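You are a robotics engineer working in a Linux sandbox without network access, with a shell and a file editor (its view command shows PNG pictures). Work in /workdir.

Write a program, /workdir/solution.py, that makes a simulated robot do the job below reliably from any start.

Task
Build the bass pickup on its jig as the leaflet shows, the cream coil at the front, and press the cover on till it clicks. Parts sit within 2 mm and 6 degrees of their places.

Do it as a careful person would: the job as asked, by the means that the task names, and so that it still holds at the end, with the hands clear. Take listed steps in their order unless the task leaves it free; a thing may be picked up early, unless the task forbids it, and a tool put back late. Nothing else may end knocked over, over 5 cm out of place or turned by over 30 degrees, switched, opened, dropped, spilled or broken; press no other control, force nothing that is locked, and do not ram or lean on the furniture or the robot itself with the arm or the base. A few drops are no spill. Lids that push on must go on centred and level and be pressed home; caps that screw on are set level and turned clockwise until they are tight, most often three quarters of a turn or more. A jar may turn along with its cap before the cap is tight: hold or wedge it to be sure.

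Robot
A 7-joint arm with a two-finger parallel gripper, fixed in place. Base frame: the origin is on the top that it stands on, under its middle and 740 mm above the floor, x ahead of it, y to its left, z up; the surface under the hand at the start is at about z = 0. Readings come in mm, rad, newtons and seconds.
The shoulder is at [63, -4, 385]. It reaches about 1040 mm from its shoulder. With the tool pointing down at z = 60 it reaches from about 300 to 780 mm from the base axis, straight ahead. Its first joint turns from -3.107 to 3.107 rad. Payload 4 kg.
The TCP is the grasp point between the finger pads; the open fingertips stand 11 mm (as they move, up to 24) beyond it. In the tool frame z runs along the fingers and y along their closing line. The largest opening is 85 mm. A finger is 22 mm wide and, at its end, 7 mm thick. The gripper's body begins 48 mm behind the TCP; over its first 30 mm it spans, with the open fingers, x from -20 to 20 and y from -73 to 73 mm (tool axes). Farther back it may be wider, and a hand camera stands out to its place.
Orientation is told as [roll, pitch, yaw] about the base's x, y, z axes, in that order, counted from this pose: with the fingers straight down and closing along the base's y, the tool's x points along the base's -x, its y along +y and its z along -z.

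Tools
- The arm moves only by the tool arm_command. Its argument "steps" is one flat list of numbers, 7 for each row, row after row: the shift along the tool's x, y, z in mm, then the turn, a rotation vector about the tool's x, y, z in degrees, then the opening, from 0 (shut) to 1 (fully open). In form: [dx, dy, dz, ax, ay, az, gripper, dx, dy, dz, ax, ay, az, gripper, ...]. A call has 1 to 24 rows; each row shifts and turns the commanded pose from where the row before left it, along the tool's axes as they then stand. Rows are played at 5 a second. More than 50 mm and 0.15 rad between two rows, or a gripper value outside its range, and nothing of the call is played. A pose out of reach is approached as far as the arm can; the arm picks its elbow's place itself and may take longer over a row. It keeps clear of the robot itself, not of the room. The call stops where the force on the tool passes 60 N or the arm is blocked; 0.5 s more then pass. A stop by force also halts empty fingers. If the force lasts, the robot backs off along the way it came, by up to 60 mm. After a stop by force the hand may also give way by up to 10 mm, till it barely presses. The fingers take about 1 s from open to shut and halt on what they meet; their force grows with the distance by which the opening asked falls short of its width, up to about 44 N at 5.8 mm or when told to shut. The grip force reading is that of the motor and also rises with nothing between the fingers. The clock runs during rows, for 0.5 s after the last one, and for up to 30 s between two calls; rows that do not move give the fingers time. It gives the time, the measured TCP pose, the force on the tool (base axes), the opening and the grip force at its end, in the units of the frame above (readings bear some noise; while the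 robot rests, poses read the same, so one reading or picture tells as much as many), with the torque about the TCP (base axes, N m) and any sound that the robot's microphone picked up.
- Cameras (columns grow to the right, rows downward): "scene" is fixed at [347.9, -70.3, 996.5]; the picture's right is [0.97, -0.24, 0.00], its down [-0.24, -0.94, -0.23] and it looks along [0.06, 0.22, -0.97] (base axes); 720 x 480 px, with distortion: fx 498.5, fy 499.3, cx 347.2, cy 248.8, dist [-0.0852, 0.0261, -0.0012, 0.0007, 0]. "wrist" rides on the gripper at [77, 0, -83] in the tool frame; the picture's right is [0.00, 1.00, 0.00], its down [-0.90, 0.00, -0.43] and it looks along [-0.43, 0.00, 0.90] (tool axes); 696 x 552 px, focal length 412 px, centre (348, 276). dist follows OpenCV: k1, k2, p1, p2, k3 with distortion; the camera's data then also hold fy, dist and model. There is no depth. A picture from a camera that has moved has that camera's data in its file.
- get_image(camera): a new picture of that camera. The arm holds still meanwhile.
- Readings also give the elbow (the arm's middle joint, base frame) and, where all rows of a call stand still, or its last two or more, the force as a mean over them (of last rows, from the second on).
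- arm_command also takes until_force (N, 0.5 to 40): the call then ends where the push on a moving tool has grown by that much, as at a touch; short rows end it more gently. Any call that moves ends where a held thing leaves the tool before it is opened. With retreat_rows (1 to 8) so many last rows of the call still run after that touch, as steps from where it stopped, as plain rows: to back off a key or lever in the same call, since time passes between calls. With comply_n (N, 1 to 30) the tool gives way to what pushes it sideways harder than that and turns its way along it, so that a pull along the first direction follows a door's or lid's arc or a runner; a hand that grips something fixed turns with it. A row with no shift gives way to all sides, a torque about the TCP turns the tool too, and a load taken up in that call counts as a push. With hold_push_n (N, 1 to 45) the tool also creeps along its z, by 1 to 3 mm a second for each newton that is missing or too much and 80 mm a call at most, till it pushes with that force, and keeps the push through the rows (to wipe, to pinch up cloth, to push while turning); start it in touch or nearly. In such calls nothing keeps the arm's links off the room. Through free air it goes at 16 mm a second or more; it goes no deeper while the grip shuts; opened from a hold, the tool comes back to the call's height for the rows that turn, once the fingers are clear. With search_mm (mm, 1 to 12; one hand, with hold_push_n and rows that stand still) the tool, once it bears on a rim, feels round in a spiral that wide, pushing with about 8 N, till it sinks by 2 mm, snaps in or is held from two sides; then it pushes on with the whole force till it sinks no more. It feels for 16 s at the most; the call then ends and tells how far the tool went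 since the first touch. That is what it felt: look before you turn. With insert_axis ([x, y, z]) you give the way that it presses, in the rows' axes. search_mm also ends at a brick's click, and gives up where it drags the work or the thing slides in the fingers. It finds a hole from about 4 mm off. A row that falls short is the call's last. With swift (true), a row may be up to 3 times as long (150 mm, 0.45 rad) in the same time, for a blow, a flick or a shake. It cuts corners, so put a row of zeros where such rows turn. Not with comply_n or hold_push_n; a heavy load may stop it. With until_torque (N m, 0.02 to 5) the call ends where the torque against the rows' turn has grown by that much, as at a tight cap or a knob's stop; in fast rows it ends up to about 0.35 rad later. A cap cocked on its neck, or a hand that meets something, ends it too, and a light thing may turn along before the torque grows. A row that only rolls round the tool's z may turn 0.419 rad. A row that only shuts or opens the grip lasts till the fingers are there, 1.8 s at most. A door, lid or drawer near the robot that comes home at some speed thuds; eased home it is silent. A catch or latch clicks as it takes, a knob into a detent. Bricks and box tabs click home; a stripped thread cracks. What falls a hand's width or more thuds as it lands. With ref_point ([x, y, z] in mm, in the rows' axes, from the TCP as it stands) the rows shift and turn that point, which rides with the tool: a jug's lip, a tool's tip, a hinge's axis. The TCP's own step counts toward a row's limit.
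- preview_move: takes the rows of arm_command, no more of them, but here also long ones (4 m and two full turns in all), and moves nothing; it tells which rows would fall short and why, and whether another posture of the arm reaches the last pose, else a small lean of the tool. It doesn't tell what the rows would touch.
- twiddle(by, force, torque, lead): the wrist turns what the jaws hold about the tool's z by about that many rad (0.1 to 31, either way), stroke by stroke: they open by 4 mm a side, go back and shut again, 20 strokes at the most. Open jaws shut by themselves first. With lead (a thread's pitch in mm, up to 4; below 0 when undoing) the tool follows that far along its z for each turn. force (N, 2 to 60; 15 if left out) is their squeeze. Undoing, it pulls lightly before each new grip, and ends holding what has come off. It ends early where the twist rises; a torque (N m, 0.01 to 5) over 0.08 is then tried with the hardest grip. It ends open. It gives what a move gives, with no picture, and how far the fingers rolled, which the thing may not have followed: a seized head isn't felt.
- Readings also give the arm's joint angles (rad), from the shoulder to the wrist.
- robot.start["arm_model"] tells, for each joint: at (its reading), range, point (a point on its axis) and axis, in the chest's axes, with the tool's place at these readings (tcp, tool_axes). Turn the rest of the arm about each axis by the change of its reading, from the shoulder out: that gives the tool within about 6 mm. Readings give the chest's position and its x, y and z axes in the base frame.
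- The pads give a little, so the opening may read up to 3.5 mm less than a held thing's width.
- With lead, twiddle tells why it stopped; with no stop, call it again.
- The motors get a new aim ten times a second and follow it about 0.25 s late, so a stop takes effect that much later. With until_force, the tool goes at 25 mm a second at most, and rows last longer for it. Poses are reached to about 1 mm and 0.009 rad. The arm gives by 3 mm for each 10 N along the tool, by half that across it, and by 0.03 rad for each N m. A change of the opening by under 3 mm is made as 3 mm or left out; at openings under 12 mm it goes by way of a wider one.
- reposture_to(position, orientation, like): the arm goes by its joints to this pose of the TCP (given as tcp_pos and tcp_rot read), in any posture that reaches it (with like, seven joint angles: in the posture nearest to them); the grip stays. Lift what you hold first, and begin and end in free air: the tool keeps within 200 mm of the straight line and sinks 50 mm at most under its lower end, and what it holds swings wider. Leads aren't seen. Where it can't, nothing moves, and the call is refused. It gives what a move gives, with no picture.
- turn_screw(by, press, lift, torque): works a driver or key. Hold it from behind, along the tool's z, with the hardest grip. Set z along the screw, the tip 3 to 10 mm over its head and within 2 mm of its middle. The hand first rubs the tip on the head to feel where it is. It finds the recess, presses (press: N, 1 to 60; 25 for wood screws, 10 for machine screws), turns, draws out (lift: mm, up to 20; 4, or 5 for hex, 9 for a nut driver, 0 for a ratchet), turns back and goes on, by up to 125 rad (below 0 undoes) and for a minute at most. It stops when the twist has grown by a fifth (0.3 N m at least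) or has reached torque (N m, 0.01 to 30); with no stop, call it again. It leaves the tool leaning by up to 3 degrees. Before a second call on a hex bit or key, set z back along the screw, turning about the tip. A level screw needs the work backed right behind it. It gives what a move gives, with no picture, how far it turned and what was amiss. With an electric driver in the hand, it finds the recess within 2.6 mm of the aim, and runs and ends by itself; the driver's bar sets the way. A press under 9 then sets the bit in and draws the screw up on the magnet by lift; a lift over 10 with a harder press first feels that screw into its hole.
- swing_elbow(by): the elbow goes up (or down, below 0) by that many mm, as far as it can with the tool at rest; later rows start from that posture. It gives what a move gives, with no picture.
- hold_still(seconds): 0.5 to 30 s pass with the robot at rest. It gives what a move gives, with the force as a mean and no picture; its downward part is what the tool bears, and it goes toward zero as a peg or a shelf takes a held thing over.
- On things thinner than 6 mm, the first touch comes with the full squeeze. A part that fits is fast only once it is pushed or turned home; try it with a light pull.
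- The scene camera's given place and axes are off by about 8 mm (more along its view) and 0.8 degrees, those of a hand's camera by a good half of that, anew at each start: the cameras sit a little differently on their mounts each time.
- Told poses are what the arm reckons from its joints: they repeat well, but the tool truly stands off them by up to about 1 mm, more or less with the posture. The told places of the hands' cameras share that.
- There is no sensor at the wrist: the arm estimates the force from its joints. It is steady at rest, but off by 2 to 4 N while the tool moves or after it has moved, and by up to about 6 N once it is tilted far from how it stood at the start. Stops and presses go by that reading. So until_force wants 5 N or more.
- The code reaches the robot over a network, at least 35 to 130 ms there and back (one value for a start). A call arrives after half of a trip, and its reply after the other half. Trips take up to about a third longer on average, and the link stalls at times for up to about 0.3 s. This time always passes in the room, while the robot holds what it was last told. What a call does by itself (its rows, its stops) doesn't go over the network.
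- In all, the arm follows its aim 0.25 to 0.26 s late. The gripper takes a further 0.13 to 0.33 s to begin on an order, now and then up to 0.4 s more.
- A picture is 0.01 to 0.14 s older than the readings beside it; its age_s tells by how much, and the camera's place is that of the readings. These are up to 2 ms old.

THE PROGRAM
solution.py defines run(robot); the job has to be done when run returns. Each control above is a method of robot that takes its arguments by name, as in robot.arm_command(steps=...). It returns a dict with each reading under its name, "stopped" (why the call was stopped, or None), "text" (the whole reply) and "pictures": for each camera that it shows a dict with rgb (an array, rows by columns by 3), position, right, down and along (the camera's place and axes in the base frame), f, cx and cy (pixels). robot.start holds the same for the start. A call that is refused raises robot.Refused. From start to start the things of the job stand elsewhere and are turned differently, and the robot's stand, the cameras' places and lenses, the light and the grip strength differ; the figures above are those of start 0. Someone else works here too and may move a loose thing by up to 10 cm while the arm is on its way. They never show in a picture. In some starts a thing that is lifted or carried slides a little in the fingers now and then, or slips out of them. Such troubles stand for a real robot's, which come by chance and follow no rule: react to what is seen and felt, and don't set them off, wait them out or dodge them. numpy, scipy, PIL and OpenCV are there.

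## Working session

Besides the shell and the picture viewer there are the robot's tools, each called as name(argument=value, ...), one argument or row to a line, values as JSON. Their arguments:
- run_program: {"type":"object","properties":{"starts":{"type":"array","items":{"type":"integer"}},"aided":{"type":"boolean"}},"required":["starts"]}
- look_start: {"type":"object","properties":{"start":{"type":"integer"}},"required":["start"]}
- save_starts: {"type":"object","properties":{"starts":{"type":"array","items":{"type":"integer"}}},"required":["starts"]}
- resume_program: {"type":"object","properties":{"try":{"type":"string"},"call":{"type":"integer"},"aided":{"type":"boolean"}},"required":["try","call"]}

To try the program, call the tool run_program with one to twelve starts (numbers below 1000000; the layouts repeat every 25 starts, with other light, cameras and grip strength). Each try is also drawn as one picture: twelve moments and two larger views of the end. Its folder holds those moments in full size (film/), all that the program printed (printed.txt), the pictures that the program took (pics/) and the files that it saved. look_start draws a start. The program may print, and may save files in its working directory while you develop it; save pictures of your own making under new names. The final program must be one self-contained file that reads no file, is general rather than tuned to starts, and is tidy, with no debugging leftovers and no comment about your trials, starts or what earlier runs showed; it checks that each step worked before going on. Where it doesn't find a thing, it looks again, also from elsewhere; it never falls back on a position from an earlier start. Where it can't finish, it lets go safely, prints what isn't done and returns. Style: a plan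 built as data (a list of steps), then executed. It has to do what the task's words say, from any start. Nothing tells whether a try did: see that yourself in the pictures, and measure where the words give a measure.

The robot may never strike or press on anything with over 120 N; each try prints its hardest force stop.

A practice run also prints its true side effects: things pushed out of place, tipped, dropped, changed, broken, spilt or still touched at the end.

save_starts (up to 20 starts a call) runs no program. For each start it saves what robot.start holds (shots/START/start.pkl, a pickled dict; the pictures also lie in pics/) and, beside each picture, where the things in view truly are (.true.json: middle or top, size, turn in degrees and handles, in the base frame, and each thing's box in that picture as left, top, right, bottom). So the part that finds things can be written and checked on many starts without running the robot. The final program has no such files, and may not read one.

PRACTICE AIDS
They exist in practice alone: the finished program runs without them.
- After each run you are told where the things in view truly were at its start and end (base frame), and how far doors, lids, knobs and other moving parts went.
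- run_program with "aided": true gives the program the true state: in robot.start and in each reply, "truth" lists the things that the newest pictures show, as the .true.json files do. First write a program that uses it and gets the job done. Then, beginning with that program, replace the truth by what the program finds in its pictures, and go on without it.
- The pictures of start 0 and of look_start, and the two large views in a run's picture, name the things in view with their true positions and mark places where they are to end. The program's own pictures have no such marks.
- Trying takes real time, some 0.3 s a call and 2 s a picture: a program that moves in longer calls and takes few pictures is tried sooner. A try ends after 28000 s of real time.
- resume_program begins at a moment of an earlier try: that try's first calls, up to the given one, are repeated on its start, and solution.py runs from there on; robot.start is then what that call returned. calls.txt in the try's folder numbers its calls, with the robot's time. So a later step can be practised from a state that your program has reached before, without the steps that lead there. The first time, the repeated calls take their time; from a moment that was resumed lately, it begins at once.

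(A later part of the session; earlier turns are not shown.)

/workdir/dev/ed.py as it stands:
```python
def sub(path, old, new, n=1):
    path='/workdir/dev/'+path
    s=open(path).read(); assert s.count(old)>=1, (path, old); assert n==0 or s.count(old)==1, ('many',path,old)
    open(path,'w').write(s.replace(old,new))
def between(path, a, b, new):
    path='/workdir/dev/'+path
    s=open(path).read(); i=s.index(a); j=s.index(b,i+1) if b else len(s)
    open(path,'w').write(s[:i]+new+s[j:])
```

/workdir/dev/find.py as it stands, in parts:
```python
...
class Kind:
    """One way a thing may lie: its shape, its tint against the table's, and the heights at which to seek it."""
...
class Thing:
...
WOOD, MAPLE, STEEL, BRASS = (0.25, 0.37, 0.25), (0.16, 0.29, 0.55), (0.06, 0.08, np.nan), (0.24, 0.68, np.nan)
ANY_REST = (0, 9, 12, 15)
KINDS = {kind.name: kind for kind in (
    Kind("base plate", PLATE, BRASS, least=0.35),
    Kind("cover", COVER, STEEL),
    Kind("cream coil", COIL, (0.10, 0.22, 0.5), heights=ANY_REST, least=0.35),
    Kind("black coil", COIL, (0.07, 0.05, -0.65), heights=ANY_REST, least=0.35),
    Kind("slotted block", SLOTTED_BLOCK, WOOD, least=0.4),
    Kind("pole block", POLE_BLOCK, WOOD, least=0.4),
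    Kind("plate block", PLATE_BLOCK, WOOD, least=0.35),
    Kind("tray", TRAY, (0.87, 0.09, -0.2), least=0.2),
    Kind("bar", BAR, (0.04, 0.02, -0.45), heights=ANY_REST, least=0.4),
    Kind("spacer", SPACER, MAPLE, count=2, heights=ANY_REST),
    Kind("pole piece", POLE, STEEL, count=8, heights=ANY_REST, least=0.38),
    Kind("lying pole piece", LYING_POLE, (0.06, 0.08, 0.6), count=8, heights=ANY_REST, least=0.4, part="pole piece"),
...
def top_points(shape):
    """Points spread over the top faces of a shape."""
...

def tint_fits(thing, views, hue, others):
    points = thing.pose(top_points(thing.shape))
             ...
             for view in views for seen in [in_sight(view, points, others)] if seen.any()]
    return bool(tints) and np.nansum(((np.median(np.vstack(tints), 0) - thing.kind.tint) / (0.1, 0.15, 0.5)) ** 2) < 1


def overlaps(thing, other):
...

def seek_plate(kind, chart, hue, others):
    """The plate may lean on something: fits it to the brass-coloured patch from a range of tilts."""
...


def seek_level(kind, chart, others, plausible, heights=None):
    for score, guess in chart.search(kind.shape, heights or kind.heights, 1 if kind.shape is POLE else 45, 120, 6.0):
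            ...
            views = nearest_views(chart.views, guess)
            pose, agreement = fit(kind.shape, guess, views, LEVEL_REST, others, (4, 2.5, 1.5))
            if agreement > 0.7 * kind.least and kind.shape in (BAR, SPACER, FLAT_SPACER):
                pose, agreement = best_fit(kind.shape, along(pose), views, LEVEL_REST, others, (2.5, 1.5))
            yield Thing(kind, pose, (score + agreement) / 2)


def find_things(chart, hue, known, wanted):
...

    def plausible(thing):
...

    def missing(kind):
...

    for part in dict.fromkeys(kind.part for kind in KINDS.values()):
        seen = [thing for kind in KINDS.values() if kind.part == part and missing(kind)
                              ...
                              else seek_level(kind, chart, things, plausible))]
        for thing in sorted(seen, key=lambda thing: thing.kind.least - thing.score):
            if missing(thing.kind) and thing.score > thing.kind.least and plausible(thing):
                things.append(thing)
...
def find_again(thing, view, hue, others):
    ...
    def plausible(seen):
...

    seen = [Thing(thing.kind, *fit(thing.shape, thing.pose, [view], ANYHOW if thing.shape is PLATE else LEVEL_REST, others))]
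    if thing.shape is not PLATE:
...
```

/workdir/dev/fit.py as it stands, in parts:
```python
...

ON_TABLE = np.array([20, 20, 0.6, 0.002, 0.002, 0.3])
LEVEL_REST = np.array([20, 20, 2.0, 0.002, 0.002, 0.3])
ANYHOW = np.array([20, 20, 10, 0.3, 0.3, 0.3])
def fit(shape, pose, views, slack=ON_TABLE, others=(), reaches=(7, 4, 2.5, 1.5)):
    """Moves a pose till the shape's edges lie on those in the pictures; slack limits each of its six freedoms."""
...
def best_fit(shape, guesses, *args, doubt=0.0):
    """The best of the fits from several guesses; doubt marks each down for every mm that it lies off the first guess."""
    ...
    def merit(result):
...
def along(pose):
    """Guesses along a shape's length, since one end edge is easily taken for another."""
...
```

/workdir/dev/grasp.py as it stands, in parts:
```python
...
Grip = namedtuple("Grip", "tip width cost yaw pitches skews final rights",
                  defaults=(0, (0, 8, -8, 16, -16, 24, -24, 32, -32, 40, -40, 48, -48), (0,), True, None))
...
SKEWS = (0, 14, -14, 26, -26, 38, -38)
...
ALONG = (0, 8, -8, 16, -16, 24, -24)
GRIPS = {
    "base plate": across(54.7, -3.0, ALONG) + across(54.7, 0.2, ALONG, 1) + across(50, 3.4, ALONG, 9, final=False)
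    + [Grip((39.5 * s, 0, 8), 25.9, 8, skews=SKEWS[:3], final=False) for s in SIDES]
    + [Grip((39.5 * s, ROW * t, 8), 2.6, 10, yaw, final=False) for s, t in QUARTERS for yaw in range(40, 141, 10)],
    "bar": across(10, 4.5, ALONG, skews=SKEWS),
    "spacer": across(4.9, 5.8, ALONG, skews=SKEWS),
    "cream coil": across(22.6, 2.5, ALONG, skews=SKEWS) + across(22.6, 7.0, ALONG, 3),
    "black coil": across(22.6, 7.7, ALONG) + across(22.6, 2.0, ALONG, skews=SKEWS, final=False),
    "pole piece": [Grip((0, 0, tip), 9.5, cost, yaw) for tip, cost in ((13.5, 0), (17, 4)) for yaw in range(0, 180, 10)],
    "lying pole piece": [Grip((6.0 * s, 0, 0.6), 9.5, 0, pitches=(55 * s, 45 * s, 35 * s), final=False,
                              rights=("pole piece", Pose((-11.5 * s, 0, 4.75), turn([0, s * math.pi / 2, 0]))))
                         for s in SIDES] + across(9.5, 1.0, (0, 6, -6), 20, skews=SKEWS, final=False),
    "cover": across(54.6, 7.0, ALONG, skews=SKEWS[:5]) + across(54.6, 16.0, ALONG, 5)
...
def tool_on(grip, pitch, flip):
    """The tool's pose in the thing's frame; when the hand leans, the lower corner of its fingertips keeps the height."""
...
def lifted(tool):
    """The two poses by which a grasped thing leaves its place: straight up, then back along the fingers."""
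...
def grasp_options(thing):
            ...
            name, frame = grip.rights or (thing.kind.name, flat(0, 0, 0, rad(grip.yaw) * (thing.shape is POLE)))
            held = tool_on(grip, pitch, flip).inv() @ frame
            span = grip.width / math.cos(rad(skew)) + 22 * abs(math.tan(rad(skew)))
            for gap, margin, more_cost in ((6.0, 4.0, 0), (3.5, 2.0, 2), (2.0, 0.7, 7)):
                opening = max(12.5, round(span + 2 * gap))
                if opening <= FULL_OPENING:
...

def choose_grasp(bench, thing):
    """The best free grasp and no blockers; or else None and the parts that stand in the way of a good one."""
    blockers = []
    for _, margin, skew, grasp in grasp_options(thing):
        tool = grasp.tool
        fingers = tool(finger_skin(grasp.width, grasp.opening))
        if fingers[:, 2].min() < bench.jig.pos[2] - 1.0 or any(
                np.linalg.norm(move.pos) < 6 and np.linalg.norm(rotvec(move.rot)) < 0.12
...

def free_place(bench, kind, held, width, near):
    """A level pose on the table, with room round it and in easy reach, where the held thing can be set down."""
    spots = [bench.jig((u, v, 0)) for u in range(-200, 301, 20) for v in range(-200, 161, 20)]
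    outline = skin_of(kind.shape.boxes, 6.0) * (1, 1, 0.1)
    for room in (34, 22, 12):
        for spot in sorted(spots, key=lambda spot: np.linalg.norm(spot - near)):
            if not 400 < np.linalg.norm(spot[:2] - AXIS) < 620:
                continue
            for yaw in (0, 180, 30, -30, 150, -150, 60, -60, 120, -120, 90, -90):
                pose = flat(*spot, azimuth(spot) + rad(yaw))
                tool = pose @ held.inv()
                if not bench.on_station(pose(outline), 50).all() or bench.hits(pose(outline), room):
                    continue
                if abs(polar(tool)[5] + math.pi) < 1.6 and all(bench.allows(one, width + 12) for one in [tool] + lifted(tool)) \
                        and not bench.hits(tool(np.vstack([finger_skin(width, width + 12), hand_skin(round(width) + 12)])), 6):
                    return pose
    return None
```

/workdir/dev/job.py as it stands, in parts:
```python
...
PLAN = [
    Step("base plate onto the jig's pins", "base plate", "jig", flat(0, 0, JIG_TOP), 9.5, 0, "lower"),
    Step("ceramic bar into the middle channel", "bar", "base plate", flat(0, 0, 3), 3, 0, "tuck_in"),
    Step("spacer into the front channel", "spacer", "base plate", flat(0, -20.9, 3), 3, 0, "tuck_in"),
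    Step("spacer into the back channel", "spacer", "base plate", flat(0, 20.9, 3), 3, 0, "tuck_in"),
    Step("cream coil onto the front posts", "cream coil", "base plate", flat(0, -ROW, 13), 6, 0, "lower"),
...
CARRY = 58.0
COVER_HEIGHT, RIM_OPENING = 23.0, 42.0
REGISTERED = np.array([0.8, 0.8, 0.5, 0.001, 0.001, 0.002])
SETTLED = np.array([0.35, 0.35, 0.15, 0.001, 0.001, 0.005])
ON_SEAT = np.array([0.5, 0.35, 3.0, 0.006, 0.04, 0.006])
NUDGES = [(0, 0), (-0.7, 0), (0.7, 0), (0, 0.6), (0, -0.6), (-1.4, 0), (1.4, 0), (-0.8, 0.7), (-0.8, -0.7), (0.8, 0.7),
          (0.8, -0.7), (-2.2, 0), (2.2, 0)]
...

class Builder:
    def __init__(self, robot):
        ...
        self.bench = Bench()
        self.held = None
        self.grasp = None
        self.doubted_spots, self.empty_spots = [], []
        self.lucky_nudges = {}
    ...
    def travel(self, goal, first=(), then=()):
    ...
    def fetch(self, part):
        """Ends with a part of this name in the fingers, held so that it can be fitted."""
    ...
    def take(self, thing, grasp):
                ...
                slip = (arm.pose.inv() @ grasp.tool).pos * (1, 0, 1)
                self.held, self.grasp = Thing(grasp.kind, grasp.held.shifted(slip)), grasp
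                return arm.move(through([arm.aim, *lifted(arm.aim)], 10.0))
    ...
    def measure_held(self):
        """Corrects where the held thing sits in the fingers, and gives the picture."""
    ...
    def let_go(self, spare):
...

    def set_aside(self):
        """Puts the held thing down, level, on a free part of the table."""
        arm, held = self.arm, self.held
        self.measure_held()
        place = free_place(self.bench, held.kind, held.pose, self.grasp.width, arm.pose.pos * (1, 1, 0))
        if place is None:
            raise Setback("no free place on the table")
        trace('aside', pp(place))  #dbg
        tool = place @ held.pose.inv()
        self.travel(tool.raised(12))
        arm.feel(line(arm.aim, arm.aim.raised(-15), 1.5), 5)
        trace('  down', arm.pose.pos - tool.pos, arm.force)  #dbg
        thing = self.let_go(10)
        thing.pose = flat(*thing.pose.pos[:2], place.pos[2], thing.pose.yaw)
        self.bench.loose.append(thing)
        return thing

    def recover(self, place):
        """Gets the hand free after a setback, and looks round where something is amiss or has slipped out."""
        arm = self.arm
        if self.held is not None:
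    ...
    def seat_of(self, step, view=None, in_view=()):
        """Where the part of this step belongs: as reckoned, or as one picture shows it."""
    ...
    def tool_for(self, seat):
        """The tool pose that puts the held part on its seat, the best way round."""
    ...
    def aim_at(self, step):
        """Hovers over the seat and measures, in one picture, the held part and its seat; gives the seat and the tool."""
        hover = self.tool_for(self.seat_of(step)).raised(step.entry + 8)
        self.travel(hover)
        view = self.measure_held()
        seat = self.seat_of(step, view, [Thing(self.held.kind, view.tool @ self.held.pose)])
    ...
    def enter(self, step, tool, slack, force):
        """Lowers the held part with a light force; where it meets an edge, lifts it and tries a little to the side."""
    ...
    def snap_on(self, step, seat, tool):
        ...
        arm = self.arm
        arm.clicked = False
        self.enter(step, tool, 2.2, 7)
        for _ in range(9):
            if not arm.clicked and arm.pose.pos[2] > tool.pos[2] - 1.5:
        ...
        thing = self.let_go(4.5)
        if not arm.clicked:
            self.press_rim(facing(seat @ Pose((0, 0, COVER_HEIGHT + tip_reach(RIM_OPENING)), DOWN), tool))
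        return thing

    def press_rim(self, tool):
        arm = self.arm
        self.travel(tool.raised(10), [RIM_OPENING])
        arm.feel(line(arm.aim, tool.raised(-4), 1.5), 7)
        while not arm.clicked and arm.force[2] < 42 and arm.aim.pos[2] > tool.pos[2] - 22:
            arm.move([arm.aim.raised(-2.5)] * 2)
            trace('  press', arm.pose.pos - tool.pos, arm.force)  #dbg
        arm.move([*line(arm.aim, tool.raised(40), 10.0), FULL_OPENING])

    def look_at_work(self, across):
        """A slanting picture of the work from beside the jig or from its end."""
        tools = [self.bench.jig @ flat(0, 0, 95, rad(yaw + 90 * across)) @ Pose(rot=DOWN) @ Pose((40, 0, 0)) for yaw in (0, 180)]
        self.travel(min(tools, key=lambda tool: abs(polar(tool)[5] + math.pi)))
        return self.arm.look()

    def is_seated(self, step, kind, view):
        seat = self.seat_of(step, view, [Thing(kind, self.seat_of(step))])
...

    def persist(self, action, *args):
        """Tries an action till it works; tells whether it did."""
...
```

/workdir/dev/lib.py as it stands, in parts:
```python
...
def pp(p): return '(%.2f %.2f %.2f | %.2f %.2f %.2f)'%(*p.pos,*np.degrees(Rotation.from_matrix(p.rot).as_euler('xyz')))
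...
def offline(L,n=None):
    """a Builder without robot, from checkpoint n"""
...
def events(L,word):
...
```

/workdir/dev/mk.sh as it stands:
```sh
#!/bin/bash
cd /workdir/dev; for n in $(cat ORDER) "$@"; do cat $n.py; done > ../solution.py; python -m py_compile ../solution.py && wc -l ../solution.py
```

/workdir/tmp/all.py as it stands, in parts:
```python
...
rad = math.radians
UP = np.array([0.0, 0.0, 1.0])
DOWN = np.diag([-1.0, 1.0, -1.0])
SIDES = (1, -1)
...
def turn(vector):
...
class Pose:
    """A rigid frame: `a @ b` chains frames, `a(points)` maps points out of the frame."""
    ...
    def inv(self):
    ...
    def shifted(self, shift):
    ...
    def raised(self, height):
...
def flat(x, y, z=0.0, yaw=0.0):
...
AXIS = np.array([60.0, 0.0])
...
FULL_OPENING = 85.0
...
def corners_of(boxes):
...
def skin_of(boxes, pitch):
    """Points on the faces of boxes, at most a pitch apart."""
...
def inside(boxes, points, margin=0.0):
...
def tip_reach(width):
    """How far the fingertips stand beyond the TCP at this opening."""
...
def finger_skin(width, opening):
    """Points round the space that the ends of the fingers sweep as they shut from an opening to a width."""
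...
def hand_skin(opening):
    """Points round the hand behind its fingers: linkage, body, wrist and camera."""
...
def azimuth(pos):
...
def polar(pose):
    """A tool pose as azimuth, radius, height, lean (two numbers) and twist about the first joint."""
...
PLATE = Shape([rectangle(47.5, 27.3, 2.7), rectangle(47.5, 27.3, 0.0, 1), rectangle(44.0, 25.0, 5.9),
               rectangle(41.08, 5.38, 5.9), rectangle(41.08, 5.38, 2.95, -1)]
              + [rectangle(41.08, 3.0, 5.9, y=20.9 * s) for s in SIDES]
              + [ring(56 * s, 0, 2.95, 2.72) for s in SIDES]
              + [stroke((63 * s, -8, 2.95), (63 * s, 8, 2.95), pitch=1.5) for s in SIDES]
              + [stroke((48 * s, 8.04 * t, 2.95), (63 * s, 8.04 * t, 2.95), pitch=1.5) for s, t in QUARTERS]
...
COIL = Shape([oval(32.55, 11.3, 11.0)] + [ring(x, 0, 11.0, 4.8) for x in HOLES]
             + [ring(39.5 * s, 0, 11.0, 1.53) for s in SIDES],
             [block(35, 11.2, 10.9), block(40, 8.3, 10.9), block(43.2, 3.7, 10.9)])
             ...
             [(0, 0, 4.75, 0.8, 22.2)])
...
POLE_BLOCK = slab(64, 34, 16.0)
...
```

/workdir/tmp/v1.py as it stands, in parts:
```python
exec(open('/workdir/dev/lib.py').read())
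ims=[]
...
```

View /workdir/tmp/a.png

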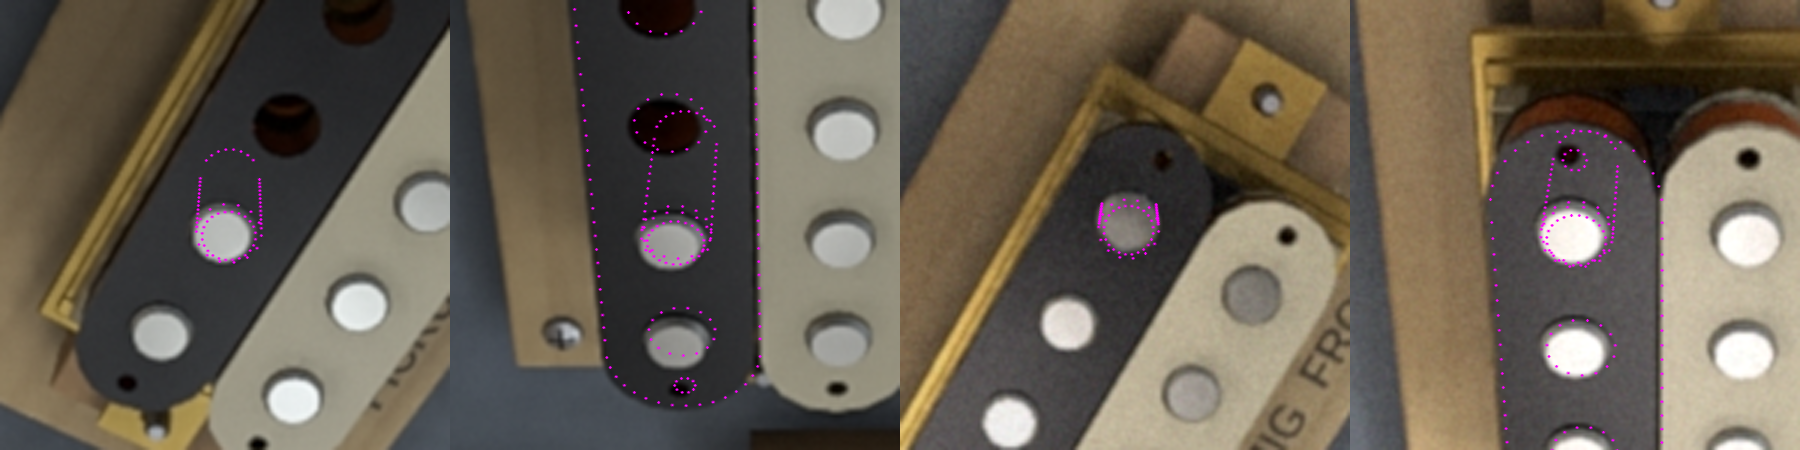

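```bash
cd /workdir && python - <<'EOF'
exec(open('/workdir/dev/ed.py').read())
# ---------- find
between('find.py','    Kind("cream coil", COIL','    Kind("bar"','''    Kind("slotted block", SLOTTED_BLOCK, WOOD, least=0.4),
    Kind("pole block", POLE_BLOCK, WOOD, least=0.4),
    Kind("plate block", PLATE_BLOCK, WOOD, least=0.35),
    Kind("tray", TRAY, (0.87, 0.09, -0.2), least=0.2),
    Kind("cream coil", COIL, (0.10, 0.22, 0.5), heights=ANY_REST, least=0.35),
    Kind("black coil", COIL, (0.07, 0.05, -0.65), heights=ANY_REST, least=0.35),
''')
sub('find.py','def seek_plate(','''def is_borne(thing, others):
    """Whether the table or another thing lies right under it."""
    under = thing.pose(top_points(thing.shape) * (1, 1, 0)) - 1.5 * UP
    return under[:, 2].min() < 1.5 or any(inside(other.shape.boxes, other.pose.inv()(under), 1.0).any() for other in others)


def seek_plate(''')
sub('find.py','''    for part in dict.fromkeys(''','''    def merit(thing):
        return thing.score - thing.kind.least - 0.25 * (thing.shape is not PLATE and not is_borne(thing, things))

    for part in dict.fromkeys(''')
sub('find.py','''key=lambda thing: thing.kind.least - thing.score):
            if missing(thing.kind) and thing.score > thing.kind.least and plausible(thing):''','''key=merit, reverse=True):
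            if missing(thing.kind) and merit(thing) > 0 and plausible(thing):''')
sub('find.py','def seek_level(kind, chart, others, plausible, heights=None):','def seek_level(kind, chart, others, plausible, heights=None, slack=LEVEL_REST):')
sub('find.py','guess, views, LEVEL_REST, others','guess, views, slack, others')
sub('find.py','along(pose), views, LEVEL_REST, others','along(pose), views, slack, others')
between('find.py','    seen = [Thing(thing.kind, *fit(','    trace(','''    if thing.shape is PLATE or thing.pose.tilt > 0.03:
        seen = [Thing(thing.kind, *fit(thing.shape, thing.pose, [view], AS_BEFORE, others))]
    else:
        chart = Chart([view], flat(*thing.pose.pos[:2]), 66, 66, 0.8)
        seen = list(seek_level(thing.kind, chart, others, plausible, (thing.pose.pos[2],), AS_BEFORE))
''')
sub('fit.py','ON_TABLE = np.array([20, 20, 0.6, 0.002, 0.002, 0.3])','ON_TABLE = np.array([20, 20, 0.6, 0.002, 0.002, 0.3])\nAS_BEFORE = np.array([20, 20, 0.15, 0.002, 0.002, 0.3])')
# ---------- grasp
sub('grasp.py','across(54.7, 0.2, ALONG, 1)','across(54.7, -0.7, ALONG, 1)')
sub('grasp.py','''    "bar": across(10, 4.5, ALONG, skews=SKEWS),
    "spacer": across(4.9, 5.8, ALONG, skews=SKEWS),
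''','''    "bar": across(10, 4.8, ALONG, skews=SKEWS) + across(10, 6.8, ALONG, 6),
    "spacer": across(4.9, 5.8, ALONG, skews=SKEWS) + across(4.9, 7.2, ALONG, 6),
    "flat spacer": [Grip((0, 1.2 * s, 0.3), 80.8, 0, 90, (58 * s, 52 * s), final=False,
                         rights=("spacer", Pose((0, -4.95 * s, 2.45), turn([-s * math.pi / 2, 0, 0]))))
                    for s in SIDES] + [grip for tip, cost in ((0.9, 20), (2.5, 26))
                                       for grip in across(9.9, tip, ALONG, cost, skews=SKEWS, final=False)],
''')
sub('grasp.py','''across(9.5, 1.0, (0, 6, -6), 20, skews=SKEWS, final=False),''','''across(9.5, 1.0, (0, 6, -6), 20, skews=SKEWS, final=False),''')
sub('grasp.py','for tip, cost in ((13.5, 0), (17, 4))','for tip, cost in ((13.5, 0), (17, 4), (19.5, 10))')
sub('grasp.py','''            held = tool_on(grip, pitch, flip).inv() @ frame
''','''            held = tool_on(grip, pitch, flip).inv() @ frame
            if grip.rights and held.inv()(hand_skin(round(grip.width)))[:, 2].min() < 10:
                continue
''')
sub('grasp.py','bench.jig.pos[2] - 1.0 or','bench.jig.pos[2] - 1.6 or')
between('grasp.py','def free_place(',None,'''def free_place(bench, kind, held, width, near):
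    """A level pose on the table, with room round it and in easy reach, and the tool pose that sets the thing down there."""
    spots = [bench.jig((u, v, 0)) for u in range(-200, 301, 20) for v in range(-200, 161, 20)]
    outline = skin_of(kind.shape.boxes, 6.0) * (1, 1, 0.1)
    opening = min(FULL_OPENING, round(width + 12))
    fingers = finger_skin(width, opening)
    over = max(0.0, -held.inv()(fingers)[:, 2].min())
    for room in (34, 22, 12):
        for spot in sorted(spots, key=lambda spot: np.linalg.norm(spot - near)):
            if not 400 < np.linalg.norm(spot[:2] - AXIS) < 620:
                continue
            for yaw in (0, 180, 30, -30, 150, -150, 60, -60, 120, -120, 90, -90):
                pose = flat(*spot, azimuth(spot) + rad(yaw))
                tool = (pose @ held.inv()).raised(over)
                if not bench.on_station(pose(outline), 50).all() or bench.hits(pose(outline), room):
                    continue
                if abs(polar(tool)[5] + math.pi) < 1.9 and all(bench.allows(one, opening) for one in [tool] + lifted(tool)) \\
                        and not bench.hits(tool(np.vstack([fingers, hand_skin(opening)])), 6) \\
                        and is_handy(bench, Thing(kind, pose)):
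                    return pose, tool
    return None, None


def is_handy(bench, thing):
    """Whether the thing can be taken where it lies so as to fit it or to stand it up."""
    grasp = choose_grasp(bench, thing, True)[0]
    return grasp is not None
''')
sub('grasp.py','def choose_grasp(bench, thing):','def choose_grasp(bench, thing, handy_only=False):')
sub('grasp.py','''        tool = grasp.tool
        fingers =''','''        if handy_only and not grasp.direct and grasp.kind is thing.kind:
            continue
        tool = grasp.tool
        fingers =''')
between('grasp.py','def is_handy(',None,'')
sub('grasp.py','is_handy(bench, Thing(kind, pose)):','choose_grasp(bench, Thing(kind, pose), True)[0]:')
sub('grasp.py','''    """The best free grasp and no blockers; or else None and the parts that stand in the way of a good one."""''',
'''    """The best free grasp and no blockers; or else None and the parts that stand in the way of a good one.

    A handy grasp is one with which the thing can be fitted or stood up.
    """''')
s=open('/workdir/dev/grasp.py').read().rstrip()+'\n'; open('/workdir/dev/grasp.py','w').write(s)
# ---------- job
between('job.py','    def set_aside(self):','    def recover(','''    def set_aside(self):
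        """Puts the held thing down, level, on a free part of the table; failing that, back where it came from."""
        arm, held = self.arm, self.held
        self.measure_held()
        place, tool = free_place(self.bench, held.kind, held.pose, self.grasp.width, arm.pose.pos * (1, 1, 0))
        trace('aside', place and pp(place))  #dbg
        tool = tool or self.grasp.tool
        self.travel(tool.raised(12))
        arm.feel(line(arm.aim, arm.aim.raised(-15), 1.5), 5)
        trace('  down', arm.pose.pos - tool.pos, arm.force)  #dbg
        thing = self.let_go(10)
        if place is None:
            self.taken.failed_grasps.append(tool)
            self.bench.loose.append(self.taken)
            raise Setback("no free place on the table")
        thing.pose = flat(*thing.pose.pos[:2], place.pos[2], thing.pose.yaw)
        self.bench.loose.append(thing)
        return thing

''')
sub('job.py','''        self.held = None
        self.grasp = None
''','''        self.held = self.taken = self.grasp = None
        self.unchecked = False
''')
sub('job.py','self.held, self.grasp = Thing(grasp.kind, grasp.held.shifted(slip)), grasp','self.held, self.taken, self.grasp = Thing(grasp.kind, grasp.held.shifted(slip)), thing, grasp')
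sub('job.py','''        self.travel(hover)
''','''        self.unchecked = True
        self.travel(hover)
''')
between('job.py','        if not arm.clicked:\n            self.press_rim','    def look_at_work(','''        if not arm.clicked:
            self.press(seat, RIM_OPENING, 42)
        return thing

    def press(self, seat, opening, force):
        """Presses with the fingertips on the top of a pole piece or of the cover, till it clicks or the force is there."""
        arm = self.arm
        tool = handiest([seat @ flat(0, 0, TOP + tip_reach(opening), yaw) @ Pose(rot=DOWN) for yaw in (0, math.pi)])
        self.travel(tool.raised(16), [opening])
        arm.feel(line(arm.aim, tool.raised(-3), 1.5), 7)
        while not arm.clicked and arm.force[2] < force and arm.aim.pos[2] > tool.pos[2] - force / 2:
            arm.move([arm.aim.raised(-2.5)] * 2)
            trace('  press', arm.pose.pos - tool.pos, arm.force)  #dbg
        arm.move([*line(arm.aim, tool.raised(40), 10.0), FULL_OPENING])

''')
sub('job.py','COVER_HEIGHT, RIM_OPENING = 23.0, 42.0','TOP, RIM_OPENING = 23.0, 42.0')
sub('job.py','''        self.travel(min(tools, key=lambda tool: abs(polar(tool)[5] + math.pi)))''','''        self.travel(handiest(tools))''')
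sub('job.py','class Builder:','''def handiest(tools):
    """Of several tool poses, the one that leaves the last joint farthest from its ends."""
    return min(tools, key=lambda tool: abs(polar(tool)[5] + math.pi))


class Builder:''')
between('job.py','    def is_seated(','    def persist(','''    def is_seated(self, step, view):
        """Whether the picture shows the part of this step down on its seat."""
        kind = KINDS[step.part]
        seat = self.seat_of(step, view, [Thing(kind, self.seat_of(step))])
        upright = kind.shape is POLE
        guesses = [seat @ Pose((0, 0, rise), turn([0, pitch * rise / 40, 0])) for rise in (0, 1.5, 3, 6)
                   for pitch in ((0, 1, -1) if 0 < rise < 6 and not upright else (0,))]
        pose, score = best_fit(kind.shape, guesses, [view], IN_HOLE if upright else ON_SEAT, self.bench.built, (4, 2.5, 1.5), doubt=0.01)
        foot = corners_of(kind.shape.boxes[:1])[0, ::2]
        off = seat.inv()(pose(foot)) - foot
        trace('  seated', pp(seat.inv() @ pose), '%.2f' % score, np.abs(off).max(0))  #dbg
        return score > 0.35 and (off < (1.8, 1.5, 1.5)).all() and (off > (-1.8, -1.5, -2.5)).all() \\
            and tint_fits(Thing(kind, pose), [view], self.bench.hue, self.bench.built, 2.0)

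    def inspect(self, step):
        """Tells whether the part sits, by its click or by pictures from two sides; gives those pictures too."""
        views, seated = [], self.arm.clicked and step.way == "snap_on"
        for across in (True, False):
            if not seated:
                views.append(self.look_at_work(across))
                seated = step.way != "snap_on" and self.is_seated(step, views[-1])
        self.unchecked = False
        return seated, views

    def do_step(self, step):
        bench = self.bench
        seated = self.unchecked and self.held is None and self.inspect(step)[0]
        if not seated:
            self.fetch(step.part)
            thing = getattr(self, step.way)(step, *self.aim_at(step))
            seated, views = self.inspect(step)
            if not seated and thing.shape is POLE:
                self.press(self.seat_of(step), 0.0, 8)
                seated, views = self.inspect(step)
            if not seated:
                guesses = along(thing.pose) + along(self.seat_of(step))
                thing.pose, thing.score = best_fit(thing.shape, guesses, views, ANYHOW, bench.things)
                trace('  astray', pp(self.seat_of(step).inv() @ thing.pose), '%.2f' % thing.score)  #dbg
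                if thing.score < 0.45:
                    raise Setback(f"the {step.part} is not on its seat", bench.jig.pos)
                bench.loose.append(thing)
                raise Setback(f"the {step.part} does not sit right")
        fitted = Thing(KINDS[step.part], self.seat_of(step))
        bench.loose = [thing for thing in bench.loose if thing.kind.part != step.part or not overlaps(thing, fitted)]
        bench.built.append(fitted)

''')
sub('job.py','ON_SEAT = np.array([0.5, 0.35, 3.0, 0.006, 0.04, 0.006])','ON_SEAT = np.array([0.5, 0.35, 3.0, 0.006, 0.04, 0.006])\nIN_HOLE = np.array([0.15, 0.15, 3.0, 0.002, 0.002, 0.002])')
sub('find.py','def tint_fits(thing, views, hue, others):','def tint_fits(thing, views, hue, others, leeway=1.0):')
sub('find.py','/ (0.1, 0.15, 0.5)) ** 2) < 1','/ (0.1, 0.15, 0.5)) ** 2) < leeway ** 2')
sub('job.py','''        self.enter(step, tool, 2.2, 7)
''','''        self.enter(step, tool, 2.2, 7)
''')
EOF
cat > tmp/s1.py <<'EOF'
exec(open('/workdir/dev/lib.py').read())
out=[]
def trace(*a): out.append(a)
for r in sys.argv[1:]:
    V,L=views(r); res=[]
    for pic,ck,line in events(L,'  seated'):
        b,step,s=offline(L,ck); k=PLAN.index(step)
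        if k==14: continue
        ok=b.is_seated(step,V[pic]); a=out[-1]
        # an empty seat must be rejected: the next step's seat in the same picture
        b.bench.built.append(Thing(KINDS[step.part],b.seat_of(step))); no=b.is_seated(PLAN[k+1],V[pic]); a2=out[-1]
        res.append('%s%s/%s%s'%(a[2][1:],'' if ok else '!BAD'+a[1],a2[2][1:],'!FALSE'+a2[1] if no else ''))
    print(r,' '.join(res))
EOF
python tmp/s1.py 019_start4 019_start6 019_start10 019_start14 017_start2
```

```text
019_start4 .73/.49 .88/.76!FALSE(-0.07 -0.02 -1.79 | 0.08 -0.01 -0.00) .87/.49 .79/.26 .79/.41!FALSE(-0.20 -0.07 0.33 | 0.05 0.23 0.00) .75/.44 .62/.45 .62/.44 .66/.44 .61/.47 .47/.39 .31!BAD(-0.01 0.03 -0.04 | -0.01 -0.00 0.00)/.28
019_start6 .58/.44 .88/.53!FALSE(0.02 0.03 -0.94 | -0.05 -0.10 -0.00) .84/.58 .72/.25 .70/.31 .70/.39 .59/.43 .57/.44 .64/.44 .59/.49 .49/.37 .50/.34 .52/.41 .37/.44
019_start10 .64/.51 .79/.48 .88/.60 .78/.30 .72/.32 .76/.38 .62/.43 .66/.43 .65/.43 .66/.46 .53/.40 .54/.41 .53/.41 .54/.40
019_start14 .61/.53 .85/.56!FALSE(0.14 0.04 -2.03 | 0.03 -0.07 -0.00) .84/.54 .75/.24 .70/.36!FALSE(0.23 0.00 0.41 | -0.01 0.21 0.01) .69/.38 .63/.42 .60/.41 .60/.43 .54/.46 .49/.45 .47/.41 .47/.42 .49/.42
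017_start2 .69/.60 .86/.41!FALSE(-0.00 0.00 -0.36 | -0.00 0.37 0.01) .90/.50 .88/.30 .78/.36!FALSE(0.20 0.01 0.77 | -0.05 0.29 -0.00) .68/.42 .60/.43 .61/.43 .61/.45 .64/.45 .52/.45 .55/.46 .56/.43 .54/.45
```

```bash
cd /workdir && python - <<'EOF'
exec(open('/workdir/dev/ed.py').read())
between('job.py','    def inspect(self','            self.fetch(step.part)','''    def inspect(self, step):
        """Tells whether the part sits, by its click or by a picture from either of two sides; gives the pictures too."""
        views, seated = [], self.arm.clicked and step.way == "snap_on"
        for across in (True, False):
            if not seated:
                views.append(self.look_at_work(across))
                seated = step.way != "snap_on" and self.is_seated(step, views[-1])
        self.unchecked = False
        return seated, views

    def fell_into_place(self, step):
        """Whether a part that was over the work, and now is neither held nor lying about, has found its seat."""
        needed = sum(later.part == step.part for later in PLAN[PLAN.index(step):])
        if not self.unchecked or self.held or sum(thing.kind.part == step.part for thing in self.bench.loose) >= needed:
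            return False
        self.unchecked = False
        if step.way == "snap_on":
            return self.arm.clicked
        return all(self.is_seated(step, self.look_at_work(across), 1.2) for across in (True, False))

    def do_step(self, step):
        bench = self.bench
        if not self.fell_into_place(step):
''')
sub('job.py','def is_seated(self, step, view):','def is_seated(self, step, view, leeway=2.0):')
sub('job.py','self.bench.hue, self.bench.built, 2.0)','self.bench.hue, self.bench.built, leeway)')
sub('job.py','return score > 0.35 and (off','return score > 0.25 and (off')
sub('job.py','''        fitted = Thing(KINDS[step.part], self.seat_of(step))
        bench.loose = [thing for thing in bench.loose if thing.kind.part != step.part or not overlaps(thing, fitted)]
        bench.built.append(fitted)
''','''        bench.built.append(Thing(KINDS[step.part], self.seat_of(step)))
''')
sub('job.py','''        arm.clicked = False
        self.enter(''','''        self.enter(''')
sub('job.py','''        hover = self.tool_for(''','''        self.arm.clicked = False
        hover = self.tool_for(''')
EOF
dev/mk.sh; python -m pyflakes solution.py 2>/dev/null | head
```

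```text
1516 ../solution.py
```

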